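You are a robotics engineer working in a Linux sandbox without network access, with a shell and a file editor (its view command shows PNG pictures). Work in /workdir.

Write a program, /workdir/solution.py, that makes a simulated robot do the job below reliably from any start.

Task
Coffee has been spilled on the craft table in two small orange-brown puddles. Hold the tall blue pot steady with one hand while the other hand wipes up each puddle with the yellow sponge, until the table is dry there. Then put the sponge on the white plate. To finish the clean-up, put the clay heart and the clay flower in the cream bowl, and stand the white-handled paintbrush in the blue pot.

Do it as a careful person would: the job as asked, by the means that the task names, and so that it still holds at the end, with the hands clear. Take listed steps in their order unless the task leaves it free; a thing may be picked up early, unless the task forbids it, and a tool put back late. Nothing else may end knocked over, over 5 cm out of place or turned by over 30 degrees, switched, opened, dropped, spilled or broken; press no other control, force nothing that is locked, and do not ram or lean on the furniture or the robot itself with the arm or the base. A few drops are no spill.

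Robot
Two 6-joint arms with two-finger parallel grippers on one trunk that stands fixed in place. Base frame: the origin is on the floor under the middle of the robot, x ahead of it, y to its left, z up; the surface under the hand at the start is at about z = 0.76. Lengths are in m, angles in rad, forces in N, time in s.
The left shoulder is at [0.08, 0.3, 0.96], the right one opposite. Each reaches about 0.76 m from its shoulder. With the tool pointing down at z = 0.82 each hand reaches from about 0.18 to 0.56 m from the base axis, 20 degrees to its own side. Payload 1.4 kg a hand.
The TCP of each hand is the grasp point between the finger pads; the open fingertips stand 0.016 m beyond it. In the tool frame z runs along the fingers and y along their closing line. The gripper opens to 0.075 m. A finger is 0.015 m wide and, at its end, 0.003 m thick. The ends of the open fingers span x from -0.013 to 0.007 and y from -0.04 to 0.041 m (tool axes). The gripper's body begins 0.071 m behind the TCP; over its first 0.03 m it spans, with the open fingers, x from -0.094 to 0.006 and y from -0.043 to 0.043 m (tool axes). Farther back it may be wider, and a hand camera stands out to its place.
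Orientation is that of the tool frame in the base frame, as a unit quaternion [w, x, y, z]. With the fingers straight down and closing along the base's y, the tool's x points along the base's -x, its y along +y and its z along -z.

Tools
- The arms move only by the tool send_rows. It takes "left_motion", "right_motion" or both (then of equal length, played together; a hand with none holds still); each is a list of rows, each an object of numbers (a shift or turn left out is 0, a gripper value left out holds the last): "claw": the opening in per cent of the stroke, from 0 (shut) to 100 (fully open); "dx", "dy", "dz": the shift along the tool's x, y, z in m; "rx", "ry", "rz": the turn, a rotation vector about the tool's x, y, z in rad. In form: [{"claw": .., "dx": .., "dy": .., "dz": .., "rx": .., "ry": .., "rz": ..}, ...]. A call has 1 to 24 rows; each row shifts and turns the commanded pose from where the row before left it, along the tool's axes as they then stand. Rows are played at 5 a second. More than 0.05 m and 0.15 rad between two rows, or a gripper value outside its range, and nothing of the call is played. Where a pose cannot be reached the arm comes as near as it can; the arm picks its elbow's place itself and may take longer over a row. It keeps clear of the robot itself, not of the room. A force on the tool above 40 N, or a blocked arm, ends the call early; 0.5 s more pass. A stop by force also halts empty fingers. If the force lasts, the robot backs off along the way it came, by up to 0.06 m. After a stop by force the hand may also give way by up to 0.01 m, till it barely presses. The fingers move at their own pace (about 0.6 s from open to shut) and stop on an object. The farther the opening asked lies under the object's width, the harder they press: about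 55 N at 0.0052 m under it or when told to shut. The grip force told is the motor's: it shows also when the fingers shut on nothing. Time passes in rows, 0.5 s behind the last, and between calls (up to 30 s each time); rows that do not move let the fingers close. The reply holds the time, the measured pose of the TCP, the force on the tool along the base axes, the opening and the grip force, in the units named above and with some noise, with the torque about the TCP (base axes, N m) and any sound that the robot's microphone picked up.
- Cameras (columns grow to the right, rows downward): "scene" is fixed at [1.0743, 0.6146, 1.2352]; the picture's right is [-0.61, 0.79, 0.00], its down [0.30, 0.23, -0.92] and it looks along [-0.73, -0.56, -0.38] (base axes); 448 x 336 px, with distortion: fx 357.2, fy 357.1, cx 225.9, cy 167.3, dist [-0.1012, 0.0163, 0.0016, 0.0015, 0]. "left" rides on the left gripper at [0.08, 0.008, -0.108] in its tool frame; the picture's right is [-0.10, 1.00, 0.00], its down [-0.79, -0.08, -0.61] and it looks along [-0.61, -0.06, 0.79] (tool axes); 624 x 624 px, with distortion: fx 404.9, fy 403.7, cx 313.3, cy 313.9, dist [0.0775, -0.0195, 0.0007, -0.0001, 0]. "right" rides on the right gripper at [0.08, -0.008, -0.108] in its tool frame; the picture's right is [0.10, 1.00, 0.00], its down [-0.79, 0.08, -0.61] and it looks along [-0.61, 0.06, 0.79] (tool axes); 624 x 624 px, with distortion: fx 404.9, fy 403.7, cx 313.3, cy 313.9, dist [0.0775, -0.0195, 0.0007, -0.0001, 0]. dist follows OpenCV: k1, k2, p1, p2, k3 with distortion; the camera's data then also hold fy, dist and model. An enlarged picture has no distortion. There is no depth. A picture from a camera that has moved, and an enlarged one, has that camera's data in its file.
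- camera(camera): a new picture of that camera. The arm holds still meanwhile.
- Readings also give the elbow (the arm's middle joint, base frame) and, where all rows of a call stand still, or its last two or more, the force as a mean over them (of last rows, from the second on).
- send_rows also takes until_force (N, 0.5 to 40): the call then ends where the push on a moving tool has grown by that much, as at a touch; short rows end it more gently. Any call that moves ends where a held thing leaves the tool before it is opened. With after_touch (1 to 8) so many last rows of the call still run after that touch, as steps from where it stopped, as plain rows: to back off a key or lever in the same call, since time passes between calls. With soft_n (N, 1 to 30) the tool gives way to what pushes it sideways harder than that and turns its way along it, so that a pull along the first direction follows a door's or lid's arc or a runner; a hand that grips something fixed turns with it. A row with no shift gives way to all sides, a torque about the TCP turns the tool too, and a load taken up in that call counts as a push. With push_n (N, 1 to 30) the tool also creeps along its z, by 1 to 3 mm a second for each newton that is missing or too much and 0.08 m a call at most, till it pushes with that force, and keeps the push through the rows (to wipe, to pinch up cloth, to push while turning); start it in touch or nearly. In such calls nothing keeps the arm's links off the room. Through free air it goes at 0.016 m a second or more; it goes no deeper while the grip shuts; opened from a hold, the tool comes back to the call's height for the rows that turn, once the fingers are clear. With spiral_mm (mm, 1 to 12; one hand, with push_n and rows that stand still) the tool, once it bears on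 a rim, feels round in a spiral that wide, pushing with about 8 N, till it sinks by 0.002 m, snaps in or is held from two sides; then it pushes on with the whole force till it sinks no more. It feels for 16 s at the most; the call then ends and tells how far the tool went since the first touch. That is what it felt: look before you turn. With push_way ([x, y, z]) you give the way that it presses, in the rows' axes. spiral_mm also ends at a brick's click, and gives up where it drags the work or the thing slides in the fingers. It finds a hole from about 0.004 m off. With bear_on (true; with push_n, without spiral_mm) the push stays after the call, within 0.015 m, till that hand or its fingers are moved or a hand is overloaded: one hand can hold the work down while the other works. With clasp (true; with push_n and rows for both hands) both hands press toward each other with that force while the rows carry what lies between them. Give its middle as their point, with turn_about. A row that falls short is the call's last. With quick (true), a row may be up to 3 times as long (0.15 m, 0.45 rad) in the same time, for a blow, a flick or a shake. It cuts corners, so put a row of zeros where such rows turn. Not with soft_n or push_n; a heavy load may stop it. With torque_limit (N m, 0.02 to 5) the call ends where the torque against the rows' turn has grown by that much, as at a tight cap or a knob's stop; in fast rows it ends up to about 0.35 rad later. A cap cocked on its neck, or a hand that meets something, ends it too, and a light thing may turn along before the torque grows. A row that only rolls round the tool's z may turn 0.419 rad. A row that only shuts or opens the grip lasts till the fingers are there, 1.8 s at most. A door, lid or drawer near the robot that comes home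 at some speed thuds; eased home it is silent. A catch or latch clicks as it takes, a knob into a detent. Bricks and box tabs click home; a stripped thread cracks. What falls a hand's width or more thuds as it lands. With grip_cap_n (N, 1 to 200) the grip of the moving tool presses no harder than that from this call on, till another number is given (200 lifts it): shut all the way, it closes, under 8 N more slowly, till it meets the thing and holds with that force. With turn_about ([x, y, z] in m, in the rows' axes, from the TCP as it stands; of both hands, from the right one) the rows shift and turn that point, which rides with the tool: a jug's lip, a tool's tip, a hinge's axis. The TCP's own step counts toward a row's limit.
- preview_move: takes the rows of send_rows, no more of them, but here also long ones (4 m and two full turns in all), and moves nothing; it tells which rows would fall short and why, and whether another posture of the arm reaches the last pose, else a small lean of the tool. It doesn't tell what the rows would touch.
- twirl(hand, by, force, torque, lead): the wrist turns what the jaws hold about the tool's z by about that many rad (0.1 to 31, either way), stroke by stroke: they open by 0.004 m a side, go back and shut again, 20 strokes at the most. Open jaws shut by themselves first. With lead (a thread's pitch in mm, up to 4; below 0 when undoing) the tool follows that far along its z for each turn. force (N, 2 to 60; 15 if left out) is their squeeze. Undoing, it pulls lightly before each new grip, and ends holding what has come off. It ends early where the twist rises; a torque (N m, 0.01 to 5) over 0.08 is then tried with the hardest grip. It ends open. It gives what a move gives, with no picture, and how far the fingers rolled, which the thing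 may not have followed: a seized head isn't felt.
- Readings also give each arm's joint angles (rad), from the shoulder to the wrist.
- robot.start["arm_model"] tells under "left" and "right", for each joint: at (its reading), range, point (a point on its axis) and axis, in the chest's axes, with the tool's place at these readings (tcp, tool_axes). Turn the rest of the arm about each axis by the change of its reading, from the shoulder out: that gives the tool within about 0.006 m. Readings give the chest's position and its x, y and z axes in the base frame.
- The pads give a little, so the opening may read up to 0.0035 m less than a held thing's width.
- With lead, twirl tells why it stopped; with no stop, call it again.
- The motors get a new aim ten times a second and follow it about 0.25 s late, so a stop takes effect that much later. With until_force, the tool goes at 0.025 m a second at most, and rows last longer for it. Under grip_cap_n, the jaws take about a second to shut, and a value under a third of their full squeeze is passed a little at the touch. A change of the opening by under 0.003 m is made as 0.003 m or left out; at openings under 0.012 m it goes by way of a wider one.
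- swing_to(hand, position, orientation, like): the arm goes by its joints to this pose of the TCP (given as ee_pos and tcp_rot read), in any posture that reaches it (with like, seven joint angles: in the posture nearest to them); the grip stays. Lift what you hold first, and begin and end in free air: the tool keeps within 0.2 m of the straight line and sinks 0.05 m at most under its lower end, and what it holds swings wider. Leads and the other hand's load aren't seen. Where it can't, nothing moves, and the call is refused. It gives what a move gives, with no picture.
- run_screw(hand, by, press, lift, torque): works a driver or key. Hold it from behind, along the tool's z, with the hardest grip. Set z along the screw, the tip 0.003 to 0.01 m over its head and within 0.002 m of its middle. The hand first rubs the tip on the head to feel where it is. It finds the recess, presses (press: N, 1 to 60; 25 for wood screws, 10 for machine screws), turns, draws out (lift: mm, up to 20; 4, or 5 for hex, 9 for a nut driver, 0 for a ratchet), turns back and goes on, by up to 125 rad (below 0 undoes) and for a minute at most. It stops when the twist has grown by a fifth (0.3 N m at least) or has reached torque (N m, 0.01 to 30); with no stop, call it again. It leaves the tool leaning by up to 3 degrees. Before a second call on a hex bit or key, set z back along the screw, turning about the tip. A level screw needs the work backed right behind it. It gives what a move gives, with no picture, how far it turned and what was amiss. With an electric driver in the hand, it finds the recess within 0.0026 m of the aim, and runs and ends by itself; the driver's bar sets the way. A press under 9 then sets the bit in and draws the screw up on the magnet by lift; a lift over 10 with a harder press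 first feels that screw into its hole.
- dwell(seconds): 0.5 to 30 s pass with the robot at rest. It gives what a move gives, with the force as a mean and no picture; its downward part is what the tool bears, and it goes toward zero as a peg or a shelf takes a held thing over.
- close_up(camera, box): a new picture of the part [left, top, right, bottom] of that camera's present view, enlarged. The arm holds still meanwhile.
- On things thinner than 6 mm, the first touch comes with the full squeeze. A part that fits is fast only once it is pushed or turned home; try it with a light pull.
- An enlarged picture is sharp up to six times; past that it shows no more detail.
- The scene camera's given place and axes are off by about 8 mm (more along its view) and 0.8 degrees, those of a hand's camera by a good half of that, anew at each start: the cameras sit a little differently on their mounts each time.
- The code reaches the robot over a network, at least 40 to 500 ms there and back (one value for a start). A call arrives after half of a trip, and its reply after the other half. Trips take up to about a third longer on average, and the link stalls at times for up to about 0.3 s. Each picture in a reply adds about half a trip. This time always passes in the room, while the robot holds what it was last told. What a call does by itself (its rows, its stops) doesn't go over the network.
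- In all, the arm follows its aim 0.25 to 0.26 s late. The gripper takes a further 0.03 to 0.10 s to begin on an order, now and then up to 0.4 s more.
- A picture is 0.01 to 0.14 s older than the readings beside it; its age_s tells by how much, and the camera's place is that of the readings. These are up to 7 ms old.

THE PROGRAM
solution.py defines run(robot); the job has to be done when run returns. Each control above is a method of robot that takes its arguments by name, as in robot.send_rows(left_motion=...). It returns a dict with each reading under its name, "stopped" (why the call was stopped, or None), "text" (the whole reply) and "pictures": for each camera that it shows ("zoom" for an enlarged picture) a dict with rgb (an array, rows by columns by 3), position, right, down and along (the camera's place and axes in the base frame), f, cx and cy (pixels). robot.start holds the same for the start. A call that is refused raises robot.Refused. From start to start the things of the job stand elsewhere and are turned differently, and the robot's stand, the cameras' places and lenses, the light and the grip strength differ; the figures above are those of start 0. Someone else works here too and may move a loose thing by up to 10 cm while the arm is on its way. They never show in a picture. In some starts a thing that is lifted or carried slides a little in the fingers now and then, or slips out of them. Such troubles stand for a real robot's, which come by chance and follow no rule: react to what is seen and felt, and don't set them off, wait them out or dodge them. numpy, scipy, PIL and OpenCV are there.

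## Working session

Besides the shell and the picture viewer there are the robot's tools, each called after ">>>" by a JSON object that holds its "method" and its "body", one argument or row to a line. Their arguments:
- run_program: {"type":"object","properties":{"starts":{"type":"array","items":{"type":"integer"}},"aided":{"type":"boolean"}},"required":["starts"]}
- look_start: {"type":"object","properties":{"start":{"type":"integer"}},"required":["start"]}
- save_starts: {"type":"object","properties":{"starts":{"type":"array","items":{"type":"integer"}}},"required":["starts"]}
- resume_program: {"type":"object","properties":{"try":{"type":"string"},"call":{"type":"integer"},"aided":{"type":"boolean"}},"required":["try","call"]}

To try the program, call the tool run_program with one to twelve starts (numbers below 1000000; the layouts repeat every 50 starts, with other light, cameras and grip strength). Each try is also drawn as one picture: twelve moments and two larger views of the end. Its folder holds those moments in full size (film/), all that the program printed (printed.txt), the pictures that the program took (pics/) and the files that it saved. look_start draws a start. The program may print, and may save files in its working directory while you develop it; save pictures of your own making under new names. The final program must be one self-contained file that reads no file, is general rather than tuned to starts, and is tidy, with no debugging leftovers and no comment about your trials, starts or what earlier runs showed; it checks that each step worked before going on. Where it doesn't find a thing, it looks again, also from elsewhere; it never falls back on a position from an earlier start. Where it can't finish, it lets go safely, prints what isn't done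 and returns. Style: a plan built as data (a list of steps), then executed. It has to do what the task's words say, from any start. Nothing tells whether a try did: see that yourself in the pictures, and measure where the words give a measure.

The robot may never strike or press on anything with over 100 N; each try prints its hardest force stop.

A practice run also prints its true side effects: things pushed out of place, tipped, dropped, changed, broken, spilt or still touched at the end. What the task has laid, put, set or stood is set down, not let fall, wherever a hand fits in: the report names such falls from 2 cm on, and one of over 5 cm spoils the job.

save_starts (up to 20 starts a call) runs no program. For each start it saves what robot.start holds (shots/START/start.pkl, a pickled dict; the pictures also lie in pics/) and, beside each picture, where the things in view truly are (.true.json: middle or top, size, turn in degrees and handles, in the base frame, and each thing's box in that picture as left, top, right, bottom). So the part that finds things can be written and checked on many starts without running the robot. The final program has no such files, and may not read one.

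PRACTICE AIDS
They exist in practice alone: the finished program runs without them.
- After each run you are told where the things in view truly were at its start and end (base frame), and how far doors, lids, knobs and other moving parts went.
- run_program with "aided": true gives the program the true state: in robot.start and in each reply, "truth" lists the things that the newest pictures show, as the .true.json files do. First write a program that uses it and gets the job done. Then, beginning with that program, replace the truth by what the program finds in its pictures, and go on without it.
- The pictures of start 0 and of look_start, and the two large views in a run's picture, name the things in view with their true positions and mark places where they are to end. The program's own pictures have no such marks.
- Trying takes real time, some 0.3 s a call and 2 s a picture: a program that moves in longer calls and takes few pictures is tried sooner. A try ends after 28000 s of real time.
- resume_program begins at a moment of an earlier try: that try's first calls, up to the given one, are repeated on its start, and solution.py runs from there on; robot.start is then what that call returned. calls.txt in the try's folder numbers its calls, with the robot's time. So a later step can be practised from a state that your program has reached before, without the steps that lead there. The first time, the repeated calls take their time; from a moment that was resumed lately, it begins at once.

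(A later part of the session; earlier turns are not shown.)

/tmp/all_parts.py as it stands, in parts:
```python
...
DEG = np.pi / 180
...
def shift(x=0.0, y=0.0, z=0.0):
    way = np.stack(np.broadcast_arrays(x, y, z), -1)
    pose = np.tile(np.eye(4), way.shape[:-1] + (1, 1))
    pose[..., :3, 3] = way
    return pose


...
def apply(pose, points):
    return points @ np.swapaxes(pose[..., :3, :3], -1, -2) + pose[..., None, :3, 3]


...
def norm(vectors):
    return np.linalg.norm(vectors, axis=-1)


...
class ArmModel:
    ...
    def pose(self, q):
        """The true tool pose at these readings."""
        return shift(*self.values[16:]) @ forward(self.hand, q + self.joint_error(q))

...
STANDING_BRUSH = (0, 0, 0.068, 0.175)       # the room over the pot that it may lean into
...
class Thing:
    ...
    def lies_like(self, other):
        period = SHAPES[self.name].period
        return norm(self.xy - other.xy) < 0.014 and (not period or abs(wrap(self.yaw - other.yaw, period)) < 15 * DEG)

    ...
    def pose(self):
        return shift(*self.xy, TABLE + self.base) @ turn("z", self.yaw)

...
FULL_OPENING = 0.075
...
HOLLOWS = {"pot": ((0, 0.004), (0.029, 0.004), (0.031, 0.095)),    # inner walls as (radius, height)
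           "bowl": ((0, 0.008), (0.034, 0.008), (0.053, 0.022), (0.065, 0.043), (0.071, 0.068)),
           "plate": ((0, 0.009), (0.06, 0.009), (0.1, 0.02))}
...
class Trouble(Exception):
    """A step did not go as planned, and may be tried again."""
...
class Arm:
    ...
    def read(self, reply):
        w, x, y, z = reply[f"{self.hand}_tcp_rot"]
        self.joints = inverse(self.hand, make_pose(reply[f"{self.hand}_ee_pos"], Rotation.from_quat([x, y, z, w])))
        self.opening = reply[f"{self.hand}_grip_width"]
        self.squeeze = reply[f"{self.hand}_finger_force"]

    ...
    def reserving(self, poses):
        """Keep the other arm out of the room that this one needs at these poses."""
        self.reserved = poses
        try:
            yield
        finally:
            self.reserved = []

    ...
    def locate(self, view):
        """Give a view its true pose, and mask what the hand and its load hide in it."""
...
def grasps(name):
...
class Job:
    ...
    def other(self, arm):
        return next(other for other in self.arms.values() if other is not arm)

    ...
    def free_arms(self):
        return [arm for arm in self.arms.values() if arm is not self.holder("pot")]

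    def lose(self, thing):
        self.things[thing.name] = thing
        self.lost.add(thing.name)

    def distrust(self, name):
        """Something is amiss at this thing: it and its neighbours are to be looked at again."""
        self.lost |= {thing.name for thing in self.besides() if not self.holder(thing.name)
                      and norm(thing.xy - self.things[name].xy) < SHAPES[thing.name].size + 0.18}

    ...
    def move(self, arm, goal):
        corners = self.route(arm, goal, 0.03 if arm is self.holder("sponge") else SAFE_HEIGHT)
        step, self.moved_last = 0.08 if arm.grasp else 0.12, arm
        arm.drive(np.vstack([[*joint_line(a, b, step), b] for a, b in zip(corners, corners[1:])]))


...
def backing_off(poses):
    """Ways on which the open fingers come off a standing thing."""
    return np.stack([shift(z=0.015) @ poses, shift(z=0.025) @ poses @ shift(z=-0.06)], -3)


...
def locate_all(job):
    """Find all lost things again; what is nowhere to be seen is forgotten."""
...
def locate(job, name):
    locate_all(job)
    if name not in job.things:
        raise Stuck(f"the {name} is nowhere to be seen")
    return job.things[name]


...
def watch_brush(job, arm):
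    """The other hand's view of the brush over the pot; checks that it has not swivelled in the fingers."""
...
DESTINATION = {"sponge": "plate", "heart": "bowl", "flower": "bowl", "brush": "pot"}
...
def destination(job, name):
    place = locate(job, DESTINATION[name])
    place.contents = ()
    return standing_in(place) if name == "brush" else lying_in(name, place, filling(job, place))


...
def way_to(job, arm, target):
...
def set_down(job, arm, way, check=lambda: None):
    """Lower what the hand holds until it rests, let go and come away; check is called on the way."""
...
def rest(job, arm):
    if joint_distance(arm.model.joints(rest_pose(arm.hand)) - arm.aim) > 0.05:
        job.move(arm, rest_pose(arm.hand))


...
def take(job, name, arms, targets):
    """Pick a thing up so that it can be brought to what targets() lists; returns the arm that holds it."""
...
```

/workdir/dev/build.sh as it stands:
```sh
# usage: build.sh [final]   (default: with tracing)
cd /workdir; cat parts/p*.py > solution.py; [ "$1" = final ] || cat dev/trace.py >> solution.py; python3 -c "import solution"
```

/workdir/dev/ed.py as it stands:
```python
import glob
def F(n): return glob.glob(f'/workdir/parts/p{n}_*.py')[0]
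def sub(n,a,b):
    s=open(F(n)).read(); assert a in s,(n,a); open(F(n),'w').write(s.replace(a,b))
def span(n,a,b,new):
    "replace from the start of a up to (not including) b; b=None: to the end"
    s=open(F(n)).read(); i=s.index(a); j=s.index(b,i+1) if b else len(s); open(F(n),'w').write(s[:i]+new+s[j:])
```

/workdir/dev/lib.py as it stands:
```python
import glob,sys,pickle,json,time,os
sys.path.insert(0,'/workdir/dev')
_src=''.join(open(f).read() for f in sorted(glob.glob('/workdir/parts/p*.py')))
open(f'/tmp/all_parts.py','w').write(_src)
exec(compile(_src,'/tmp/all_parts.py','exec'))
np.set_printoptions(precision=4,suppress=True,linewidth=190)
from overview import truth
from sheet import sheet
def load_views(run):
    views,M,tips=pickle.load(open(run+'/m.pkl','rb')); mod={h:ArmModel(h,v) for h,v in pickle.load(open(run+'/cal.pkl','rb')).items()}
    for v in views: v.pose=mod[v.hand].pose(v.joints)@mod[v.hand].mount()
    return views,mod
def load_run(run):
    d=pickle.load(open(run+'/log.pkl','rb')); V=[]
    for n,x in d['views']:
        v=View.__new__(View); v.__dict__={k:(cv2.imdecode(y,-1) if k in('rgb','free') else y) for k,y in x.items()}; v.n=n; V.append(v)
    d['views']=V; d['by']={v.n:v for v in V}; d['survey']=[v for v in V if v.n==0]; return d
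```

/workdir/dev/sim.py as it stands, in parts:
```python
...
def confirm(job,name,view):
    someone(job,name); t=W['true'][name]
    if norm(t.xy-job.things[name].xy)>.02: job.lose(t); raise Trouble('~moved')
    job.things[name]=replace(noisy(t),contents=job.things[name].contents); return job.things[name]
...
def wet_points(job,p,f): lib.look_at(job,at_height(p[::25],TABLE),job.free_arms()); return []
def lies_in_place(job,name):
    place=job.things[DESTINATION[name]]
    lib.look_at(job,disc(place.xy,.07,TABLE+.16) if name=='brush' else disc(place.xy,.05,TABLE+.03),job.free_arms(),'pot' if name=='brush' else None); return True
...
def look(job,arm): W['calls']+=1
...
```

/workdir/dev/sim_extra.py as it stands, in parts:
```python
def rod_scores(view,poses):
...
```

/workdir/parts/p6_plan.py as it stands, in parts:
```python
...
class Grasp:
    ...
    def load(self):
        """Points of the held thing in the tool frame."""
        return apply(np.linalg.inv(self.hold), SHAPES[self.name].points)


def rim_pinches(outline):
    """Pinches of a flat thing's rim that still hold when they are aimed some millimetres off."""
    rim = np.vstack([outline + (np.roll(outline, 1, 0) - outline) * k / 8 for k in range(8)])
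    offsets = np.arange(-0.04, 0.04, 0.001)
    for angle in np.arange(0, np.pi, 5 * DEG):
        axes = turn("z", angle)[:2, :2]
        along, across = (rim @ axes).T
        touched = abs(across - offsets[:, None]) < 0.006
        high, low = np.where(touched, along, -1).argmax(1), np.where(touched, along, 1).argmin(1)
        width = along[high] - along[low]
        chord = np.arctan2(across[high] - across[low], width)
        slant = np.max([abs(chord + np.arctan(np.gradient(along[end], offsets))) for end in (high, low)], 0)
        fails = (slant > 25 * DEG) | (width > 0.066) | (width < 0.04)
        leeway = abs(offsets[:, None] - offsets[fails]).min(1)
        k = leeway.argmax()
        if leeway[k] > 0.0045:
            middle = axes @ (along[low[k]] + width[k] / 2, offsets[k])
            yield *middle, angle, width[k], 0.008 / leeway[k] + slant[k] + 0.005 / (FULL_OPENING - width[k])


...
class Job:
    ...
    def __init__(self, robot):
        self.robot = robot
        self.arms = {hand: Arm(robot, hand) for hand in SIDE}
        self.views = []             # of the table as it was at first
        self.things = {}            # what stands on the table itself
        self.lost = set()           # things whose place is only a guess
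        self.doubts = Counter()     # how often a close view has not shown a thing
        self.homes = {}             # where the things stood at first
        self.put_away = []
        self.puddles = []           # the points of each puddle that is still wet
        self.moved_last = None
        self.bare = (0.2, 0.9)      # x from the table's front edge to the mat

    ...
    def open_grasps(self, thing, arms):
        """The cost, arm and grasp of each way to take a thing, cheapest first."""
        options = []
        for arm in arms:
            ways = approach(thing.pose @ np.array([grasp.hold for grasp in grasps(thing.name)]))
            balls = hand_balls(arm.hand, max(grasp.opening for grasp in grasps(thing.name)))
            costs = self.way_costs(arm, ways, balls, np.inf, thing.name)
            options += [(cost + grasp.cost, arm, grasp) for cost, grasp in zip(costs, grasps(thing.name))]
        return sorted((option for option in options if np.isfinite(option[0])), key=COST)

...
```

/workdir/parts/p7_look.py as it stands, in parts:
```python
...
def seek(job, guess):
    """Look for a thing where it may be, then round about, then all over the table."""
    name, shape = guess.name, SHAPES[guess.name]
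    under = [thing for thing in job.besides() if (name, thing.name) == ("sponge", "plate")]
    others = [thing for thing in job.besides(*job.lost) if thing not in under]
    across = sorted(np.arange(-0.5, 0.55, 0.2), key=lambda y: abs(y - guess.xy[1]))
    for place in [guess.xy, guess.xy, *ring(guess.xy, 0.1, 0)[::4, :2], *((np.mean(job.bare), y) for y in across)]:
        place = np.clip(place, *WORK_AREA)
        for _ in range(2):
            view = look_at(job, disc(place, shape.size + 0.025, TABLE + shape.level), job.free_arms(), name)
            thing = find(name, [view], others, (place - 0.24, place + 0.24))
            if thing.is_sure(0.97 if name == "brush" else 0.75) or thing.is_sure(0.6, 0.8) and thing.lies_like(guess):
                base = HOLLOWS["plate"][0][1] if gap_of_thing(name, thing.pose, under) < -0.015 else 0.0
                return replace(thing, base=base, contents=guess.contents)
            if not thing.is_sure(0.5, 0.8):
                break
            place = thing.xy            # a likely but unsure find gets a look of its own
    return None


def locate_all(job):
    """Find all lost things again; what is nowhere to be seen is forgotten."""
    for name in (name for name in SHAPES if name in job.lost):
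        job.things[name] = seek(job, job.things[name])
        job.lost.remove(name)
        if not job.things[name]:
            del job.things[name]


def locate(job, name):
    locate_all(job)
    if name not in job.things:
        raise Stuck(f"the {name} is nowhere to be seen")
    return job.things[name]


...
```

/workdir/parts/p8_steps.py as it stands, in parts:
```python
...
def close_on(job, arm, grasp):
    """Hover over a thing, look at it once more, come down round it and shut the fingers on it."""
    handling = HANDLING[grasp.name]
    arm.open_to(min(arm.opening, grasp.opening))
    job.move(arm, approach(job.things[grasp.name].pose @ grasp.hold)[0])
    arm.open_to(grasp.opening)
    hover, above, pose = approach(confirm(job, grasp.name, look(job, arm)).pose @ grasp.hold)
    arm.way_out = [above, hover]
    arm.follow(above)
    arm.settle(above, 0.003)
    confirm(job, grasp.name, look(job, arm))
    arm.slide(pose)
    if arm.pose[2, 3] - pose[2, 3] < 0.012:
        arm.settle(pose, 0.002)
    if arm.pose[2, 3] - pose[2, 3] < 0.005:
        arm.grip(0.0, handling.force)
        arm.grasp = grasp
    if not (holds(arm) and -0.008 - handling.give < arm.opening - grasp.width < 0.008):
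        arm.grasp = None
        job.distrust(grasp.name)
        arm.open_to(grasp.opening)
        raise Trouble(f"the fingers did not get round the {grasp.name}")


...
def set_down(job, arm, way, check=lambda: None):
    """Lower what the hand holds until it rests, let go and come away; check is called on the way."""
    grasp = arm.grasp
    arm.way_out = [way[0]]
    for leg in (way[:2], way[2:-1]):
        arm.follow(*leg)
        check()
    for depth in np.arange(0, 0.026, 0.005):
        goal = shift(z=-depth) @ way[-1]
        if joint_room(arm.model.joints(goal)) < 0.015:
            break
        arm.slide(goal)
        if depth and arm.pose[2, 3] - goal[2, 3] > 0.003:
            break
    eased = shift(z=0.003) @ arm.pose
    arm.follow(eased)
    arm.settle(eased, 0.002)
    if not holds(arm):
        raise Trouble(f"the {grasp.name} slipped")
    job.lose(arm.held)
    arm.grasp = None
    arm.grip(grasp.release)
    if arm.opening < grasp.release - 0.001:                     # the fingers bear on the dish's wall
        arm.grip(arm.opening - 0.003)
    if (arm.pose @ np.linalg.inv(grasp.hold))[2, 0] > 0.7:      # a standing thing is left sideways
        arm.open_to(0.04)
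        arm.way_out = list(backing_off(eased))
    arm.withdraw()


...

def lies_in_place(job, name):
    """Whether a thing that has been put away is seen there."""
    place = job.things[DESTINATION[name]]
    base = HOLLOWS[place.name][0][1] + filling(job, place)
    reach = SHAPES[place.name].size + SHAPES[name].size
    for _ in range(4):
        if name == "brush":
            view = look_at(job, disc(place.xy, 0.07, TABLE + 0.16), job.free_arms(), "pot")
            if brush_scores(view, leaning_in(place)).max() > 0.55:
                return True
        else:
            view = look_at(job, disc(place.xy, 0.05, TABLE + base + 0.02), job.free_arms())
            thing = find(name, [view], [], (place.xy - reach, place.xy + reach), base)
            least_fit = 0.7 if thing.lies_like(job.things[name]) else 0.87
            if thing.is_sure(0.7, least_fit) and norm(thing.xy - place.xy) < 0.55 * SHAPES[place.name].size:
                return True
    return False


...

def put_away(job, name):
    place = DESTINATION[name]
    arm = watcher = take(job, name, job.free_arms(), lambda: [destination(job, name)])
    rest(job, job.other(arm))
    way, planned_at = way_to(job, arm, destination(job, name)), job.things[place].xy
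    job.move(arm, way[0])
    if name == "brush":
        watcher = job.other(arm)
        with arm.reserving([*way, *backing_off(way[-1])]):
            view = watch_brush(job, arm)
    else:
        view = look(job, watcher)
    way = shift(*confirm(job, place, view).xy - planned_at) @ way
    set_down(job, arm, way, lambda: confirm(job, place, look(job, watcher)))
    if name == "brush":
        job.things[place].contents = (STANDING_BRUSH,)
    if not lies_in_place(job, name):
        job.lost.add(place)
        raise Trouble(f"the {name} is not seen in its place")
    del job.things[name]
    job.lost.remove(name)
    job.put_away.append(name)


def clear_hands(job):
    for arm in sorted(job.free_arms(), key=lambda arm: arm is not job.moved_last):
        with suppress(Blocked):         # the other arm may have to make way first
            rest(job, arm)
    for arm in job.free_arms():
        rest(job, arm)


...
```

```bash
cd /workdir && python - <<'E'
import sys; sys.path.insert(0,'dev')
from ed import *
sub(8,'''        if depth and arm.pose[2, 3] - goal[2, 3] > 0.003:''','''        if arm.pose[2, 3] - goal[2, 3] > (0.003 if depth else 0.007):''')
span(8,'def lies_in_place','    base = HOLLOWS','''def lies_in_place(job, name):
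    """Whether a thing has left the fingers over its dish, and is seen in it."""
    guess, place = job.things.get(name), locate(job, DESTINATION[name], but=name)
    if name not in job.lost or norm(guess.xy - place.xy) > SHAPES[place.name].size + 0.05:
        return False
    if name == "brush":
        place.contents = (STANDING_BRUSH,)
''')
sub(8,'thing.lies_like(job.things[name])','thing.lies_like(guess)')
span(8,'def put_away(job, name):','def clear_hands','''def bring(job, name):
    place = DESTINATION[name]
    arm = watcher = take(job, name, job.free_arms(), lambda: [destination(job, name)])
    rest(job, job.other(arm))
    way, planned_at = way_to(job, arm, destination(job, name)), job.things[place].xy
    job.move(arm, way[0])
    if name == "brush":
        watcher = job.other(arm)
        with arm.reserving([*way, *backing_off(way[-1])]):
            view = watch_brush(job, arm)
    else:
        view = look(job, watcher)
    way = shift(*confirm(job, place, view).xy - planned_at) @ way
    set_down(job, arm, way, lambda: confirm(job, place, look(job, watcher)))


def put_away(job, name):
    if not lies_in_place(job, name):
        bring(job, name)
        if not lies_in_place(job, name):
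            job.lost.add(DESTINATION[name])
            raise Trouble(f"the {name} is not seen in its place")
    del job.things[name]
    job.lost.remove(name)
    job.put_away.append(name)


''')
sub(7,'''def locate_all(job):
    """Find all lost things again; what is nowhere to be seen is forgotten."""
    for name in (name for name in SHAPES if name in job.lost):''','''def locate_all(job, but=None):
    """Find the lost things again; what is nowhere to be seen is forgotten."""
    for name in (name for name in SHAPES if name in job.lost - {but}):''')
sub(7,'''def locate(job, name):
    locate_all(job)''','''def locate(job, name, but=None):
    locate_all(job, but)''')
sub(6,'''        return apply(np.linalg.inv(self.hold), SHAPES[self.name].points)
''','''        return apply(np.linalg.inv(self.hold), SHAPES[self.name].points)

    def is_like(self, other):
        return self.name == other.name and abs(self.hold[:3, 1] @ other.hold[:3, 1]) > np.cos(18 * DEG)
''')
sub(6,'slant[k] + 0.005 / (FULL_OPENING - width[k])','slant[k] + 0.025 / (FULL_OPENING - width[k])')
sub(6,'''        self.homes = {} ''','''        self.failed_grasps = []
        self.homes = {} ''')
sub(6,'''            options += [(cost + grasp.cost, arm, grasp) for cost, grasp in zip(costs, grasps(thing.name))]''',
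'''            options += [(cost + grasp.cost + sum(map(grasp.is_like, self.failed_grasps)), arm, grasp)
                        for cost, grasp in zip(costs, grasps(thing.name))]''')
sub(8,'''        arm.grasp = None
        job.distrust(grasp.name)''','''        arm.grasp = None
        job.failed_grasps.append(grasp)
        job.distrust(grasp.name)''')
sub(8,'''                job.lose(arm.held)
                arm.grasp = None
    for arm in job.free_arms():''','''                job.lose(arm.held)
                job.failed_grasps.append(arm.grasp)
                arm.grasp = None
    for arm in job.free_arms():''')
E
cat dev/trace.py; cat dev/sim.py | head -150
```

```text
# ---- dev tracing
import pickle as _pickle, time as _time
_N=dict(pot='brush pot',bowl='cereal bowl',plate='side plate',sponge='sponge',flower='clay flower',heart='clay heart',brush='flat paintbrush')
_G={'views':[],'job':None,'r':None}
def _p(*a): print(f"[{_G['r'].n}]",*a)
def _th(t): return f'{t.name}({t.xy[0]:.3f},{t.xy[1]:.3f},{wrap(t.yaw)/DEG:.0f}) s{t.score/max(t.in_view,.01):.2f} v{t.in_view:.2f}'
class _Rec:
    def __init__(s, r):
        s._r=r; s.start=r.start; s.Refused=r.Refused; s.log=[]; s.truth={}; s.n=0; _G['r']=s; s._t(r.start)
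    def _t(s, rep):
        job=_G['job']
        for t in rep.get('truth') or []:
            if not(isinstance(t,dict) and 'centre' in t): continue
            n=next((k for k,v in _N.items() if v==t['name']),None)
            if not n: continue
            c=np.array(t['centre']); old=s.truth.get(n); s.truth[n]=c; arm=job and job.holder(n)
            if arm and n!='pot':
                if arm.hand+'_ee_pos' not in rep: continue
                import copy; arm=copy.copy(arm); arm.read(rep)
                e=apply(np.linalg.inv(arm.pose),c[None])[0]-apply(np.linalg.inv(arm.grasp.hold),np.array([[0,0,SHAPES[n].solids[-1][3]/2]]))[0]
                if norm(e-_G.get(('e',n),1))>.004:
                    _G['e',n]=e; _p('   inhand',n,(e*1e3).round(),'tilt',t.get('tilt'),round(np.degrees(np.arccos((arm.pose@np.linalg.inv(arm.grasp.hold))[2,2]))),'w',arm.opening,'at',c)
            elif old is not None and norm(c-old)>.006: _p('   TRUTH moved',n,old,c,t.get('yaw'),t.get('tilt'))
    def __getattr__(s, name):
        def call(**kw):
            assert s.n<380,'too long'
            rep=getattr(s._r,name)(**kw); s.n+=1; s.log.append((name,kw,{k:v for k,v in rep.items() if k!='pictures'})); s._t(rep)
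            return rep
        return call
def _wrap(name,post):
    f=globals()[name]
    def g(*a,**k):
        r=f(*a,**k); post(r,*a,**k); return r
    globals()[name]=g
def _see(r,*a,**k):
    o=_G.get('see')
    if not(o and o[0]==_G['r'].n and o[1].name==r.name and norm(o[1].xy-r.xy)<.003): _p('   see',_th(r))
    _G['see']=(_G['r'].n,r)
_wrap('refine',_see)
_wrap('fit_arms',lambda r,v,m,t:_p('cal miss',round(r[1]*1e3,2),'views',len({*m[0],*m[1]}),len(v),list(t)))
_wrap('calibrate',lambda r,*a:_G['views'].extend((0,v) for v in r))
_wrap('wet_points',lambda r,*a:_p('   wet',len(r)))
_wrap('find_puddles',lambda r,v,t,b:_p('puddles',[(len(p),p.mean(0).round(3).tolist()) for p in r],b) or _G.update(puddles=list(r)))
_ji=Job.__init__
def _j(s,r): _ji(s,r); _G['job']=s
Job.__init__=_j
_wrap('look',lambda v,*a:_G['views'].append((_G['r'].n,v)))
_wrap('brush_scores',lambda r,*a:_p('   brush score',r.max().round(2)))
_co=close_on
def close_on(job,arm,g,*a):
    _p('grasp',g.name,arm.hand,f'w{g.width*1e3:.0f} tilt{np.degrees(np.arcsin(-g.hold[2,0])):.0f} c{g.cost:.1f}',g.hold[:2,3]); _co(job,arm,g,*a); _p(f'   held w{arm.opening*1e3:.1f} F{arm.squeeze}')
_cs=carry_out
def carry_out(job,step): _p('STEP',step.text); return _cs(job,step)
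_run=run
def run(robot):
    import sys,io
    np.set_printoptions(precision=3,suppress=True,linewidth=190)
    r=_Rec(robot); real=sys.stdout; sys.stdout=buf=io.StringIO()
    try: _run(r)
    finally:
        sys.stdout=real; open('trace.txt','w').write(buf.getvalue())
        print('\n'.join(l for l in buf.getvalue().split('\n') if l and l[0]!='['))
        _pickle.dump(dict(log=r.log,views=[(n,{k:(cv2.imencode('.png',x)[1] if k in('rgb','free') else x) for k,x in v.__dict__.items()}) for n,v in _G['views']],puddles=_G.get('puddles'),cal={h:a.model.values for h,a in _G['job'].arms.items()}),open('log.pkl','wb')); import resource; print('cpu',round(_time.process_time()),'MB',resource.getrusage(0).ru_maxrss//1000)
_ra=rearrange
def rearrange(job,t,*a): _p('REARRANGE',t.name); _ra(job,t,*a)
_sl=Arm.slide
def _s(s,pose,*a,**k):
    _sl(s,pose,*a,**k)
    if s.grasp: _p('     slide miss',((s.pose-pose)[:3,3]*1e3).round(1))
Arm.slide=_s
_wrap('rod_scores',lambda r,*a:_p('   rod',r.max().round(2),r.argmax()-90,r[87:94].max().round(2)))
# kinematic dry run of the whole PLAN with perfect perception: sim.py SEED COUNT [moved] | sim.py one LAYOUT SEED [moved]
import lib
from t_plan import *
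import io,contextlib,traceback
CALS=pickle.load(open('dev/cals.pkl','rb'))
W={}
def true_things(job,skip=()): return [t for n,t in W['true'].items() if n not in skip and not(job.holder(n) and n not in('pot','bowl'))]
def drive(s,path):
    path=np.array(path); job=W['job']; W['calls']+=1+len(path)//24
    lim=np.minimum(path-JOINT_LOW+[0,0,.3,0,0,0],JOINT_HIGH-path).min()
    if lim<0: print('!limit',s.hand,round(lim,3),traceback.extract_stack()[-3].name)
    o=job.other(s); B=arm_balls(s.hand,s.model.pose(path),s.balls)
    g=gap_to_balls(B,arm_balls(o.hand,o.pose,o.balls)).min()
    if g<.012: print('!arms',round(g,3),traceback.extract_stack()[-3].name)
    s.joints=s.aim=path[-1]
def grip(s,opening,force=200):
    job=W['job']; W['calls']+=1
    if force<200:
        s.opening=W['grasp'].width-(.012 if W['grasp'].name=='sponge' else 0); s.squeeze=10; s.has=W['grasp']
    else:
        s.opening=opening; s.squeeze=0
        if getattr(s,'has',None):
            g,s.grasp=s.grasp,s.has; W['true'][s.has.name]=noisy(s.held); s.grasp=g; s.has=None
def noisy(t,k=1): return replace(t,xy=t.xy+W['rng'].normal(0,.002*k,2),yaw=t.yaw+W['rng'].normal(0,.015) if SHAPES[t.name].period else 0.)
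_co=lib.close_on
def close_on(job,arm,g):
    W['grasp']=g; W['log'].append(f'{g.name[:2]}{arm.hand[0].upper()}{np.degrees(np.arcsin(-g.hold[2,0])):.0f}'); _co(job,arm,g)
def someone(job,name):
    if W['moved']!=name: return
    W['moved']=None; rng=W['rng']
    near=[n for n,t in W['true'].items() if n in job.things and not job.holder(n) and norm(t.xy-W['true'][name].xy)<.2]
    name=name if rng.random()<.6 else rng.choice(near); t=W['true'][name]
    for k in range(100):
        d=heading(rng.uniform(0,7))*rng.uniform(.05,.1); P=shift(*np.outer(d,np.linspace(.3,1,5)))@t.pose; pts=apply(P[-1],SHAPES[name].points)
        if gap_of_thing(name,P,job.besides(name)).min()>.003 and pts[:,0].min()>job.bare[0] and pts[:,0].max()<job.bare[1]+.01:
            W['true'][name]=replace(t,xy=t.xy+d); W['log'].append(f'<{name} {t.xy.round(2)}>{(t.xy+d).round(2)}>'); return
def confirm(job,name,view):
    someone(job,name); t=W['true'][name]
    if norm(t.xy-job.things[name].xy)>.02: job.lose(t); raise Trouble('~moved')
    job.things[name]=replace(noisy(t),contents=job.things[name].contents); return job.things[name]
def seek(job,g):
    lib.look_at(job,disc(g.xy,SHAPES[g.name].size+.025,TABLE+SHAPES[g.name].level),job.free_arms(),g.name); return replace(noisy(W['true'][g.name]),contents=g.contents)
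def wet_points(job,p,f): lib.look_at(job,at_height(p[::25],TABLE),job.free_arms()); return []
def lies_in_place(job,name):
    place=job.things[DESTINATION[name]]
    lib.look_at(job,disc(place.xy,.07,TABLE+.16) if name=='brush' else disc(place.xy,.05,TABLE+.03),job.free_arms(),'pot' if name=='brush' else None); return True
def survey(job):
    job.things={n:noisy(t,1.5) for n,t in W['true'].items()}; job.homes={n:t.xy for n,t in job.things.items()}
    for a in job.arms.values(): put(a,list(survey_poses(a.hand))[-1])
_push=lib.push
def push(job,arm,t,way): W['log'].append('push'); _push(job,arm,t,way); W['true'][t.name]=noisy(job.things[t.name],2)
def look(job,arm): W['calls']+=1
Arm.drive=drive; Arm.grip=grip
for f in(close_on,confirm,seek,wet_points,lies_in_place,push,look): setattr(lib,f.__name__,f)
if os.path.exists('dev/sim_extra.py'): exec(open('dev/sim_extra.py').read())
def dry(s,seed,moved,verbose=False):
    rng=np.random.default_rng([s,seed]); job=make_job(s); job.robot.Refused=KeyboardInterrupt; job.robot.dwell=lambda **k:None
    cal=CALS[rng.integers(len(CALS))][1]
    for a in job.arms.values(): a.model=ArmModel(a.hand,cal[a.hand]); a.read=lambda r:None
    job.puddles=[p+rng.normal(0,.003,2) for p in job.puddles][::rng.choice([-1,1])]
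    W.update(swv=0,job=job,rng=rng,true=dict(job.things),log=[],calls=28,moved=rng.choice(list(SHAPES)) if moved else None)
    buf=io.StringIO(); t0=time.process_time(); undone=[]
    with contextlib.redirect_stdout(sys.stdout if verbose else buf):
        survey(job)
        for step in PLAN[2:]:
            if step.needs in undone or not carry_out(job,step): undone.append(step.text); carry_out(job,AFTER_FAILURE)
    msgs=Counter(l for l in buf.getvalue().split('\n') if l and '~moved' not in l)
    print(s,seed,'FAIL' if undone else 'ok',W['calls'],f'{time.process_time()-t0:.0f}s',*W['log'],dict(msgs) or '',flush=True); return job
if __name__=='__main__':
    moved='moved' in sys.argv
    if sys.argv[1]=='one': dry(int(sys.argv[2]),int(sys.argv[3]),moved,True)
    else:
        for k in range(int(sys.argv[2])): dry(k%40,int(sys.argv[1])+k//40,moved)
```

```bash
cd /workdir && python - <<'E'
import sys; sys.path.insert(0,'dev')
from ed import *
span(8,'    guess, place = job.things.get(name)','    if name == "brush":\n        place.contents','''    guess, place = job.things.get(name), job.things.get(DESTINATION[name])
    if not (name in job.lost and place and norm(guess.xy - place.xy) < SHAPES[place.name].size + 0.01):
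        return False
    place = locate(job, place.name, but=name)
''')
s=open('dev/sim.py').read()
s=s.replace('''    place=job.things[DESTINATION[name]]
''','''    place=job.things[DESTINATION[name]]
    if not(name in job.lost and norm(job.things[name].xy-place.xy)<SHAPES[place.name].size+.01): return False
    if name=='brush': place.contents=(STANDING_BRUSH,)
''')
open('dev/sim.py','w').write(s)
E
sh dev/build.sh; export OMP_NUM_THREADS=1 OPENBLAS_NUM_THREADS=1; (timeout 500 python dev/sim.py 31 40 > /tmp/s1.txt 2>&1 &) ; timeout 500 python dev/sim.py 32 30 moved > /tmp/s2.txt 2>&1; sleep 20; cut -c1-170 /tmp/s1.txt | awk '{print $3}' | sort | uniq -c; grep -v " ok " /tmp/s1.txt /tmp/s2.txt; grep "{" /tmp/s1.txt /tmp/s2.txt | cut -c1-250; wc -l /tmp/s?.txt
```

```text
     39 ok
/tmp/s2.txt:14 32 ok 213 36s spL35 poR10 <pot [ 0.4  -0.11]>[ 0.47 -0.05]> poR20 spL35 poR0 heR35 flR25 brR-5 side0.93 {'hold the pot steady: no hold on the pot leaves room to wipe': 1}
/tmp/s2.txt:25 32 ok 213 35s spL35 poR0 <pot [ 0.46 -0.06]>[ 0.44 -0.  ]> poR15 spL35 poR10 heR35 flR45 brR25 side0.70 {'hold the pot steady: no hold on the pot leaves room to wipe': 1}
  41 /tmp/s0.txt
  39 /tmp/s1.txt
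  30 /tmp/s2.txt
 110 total
```

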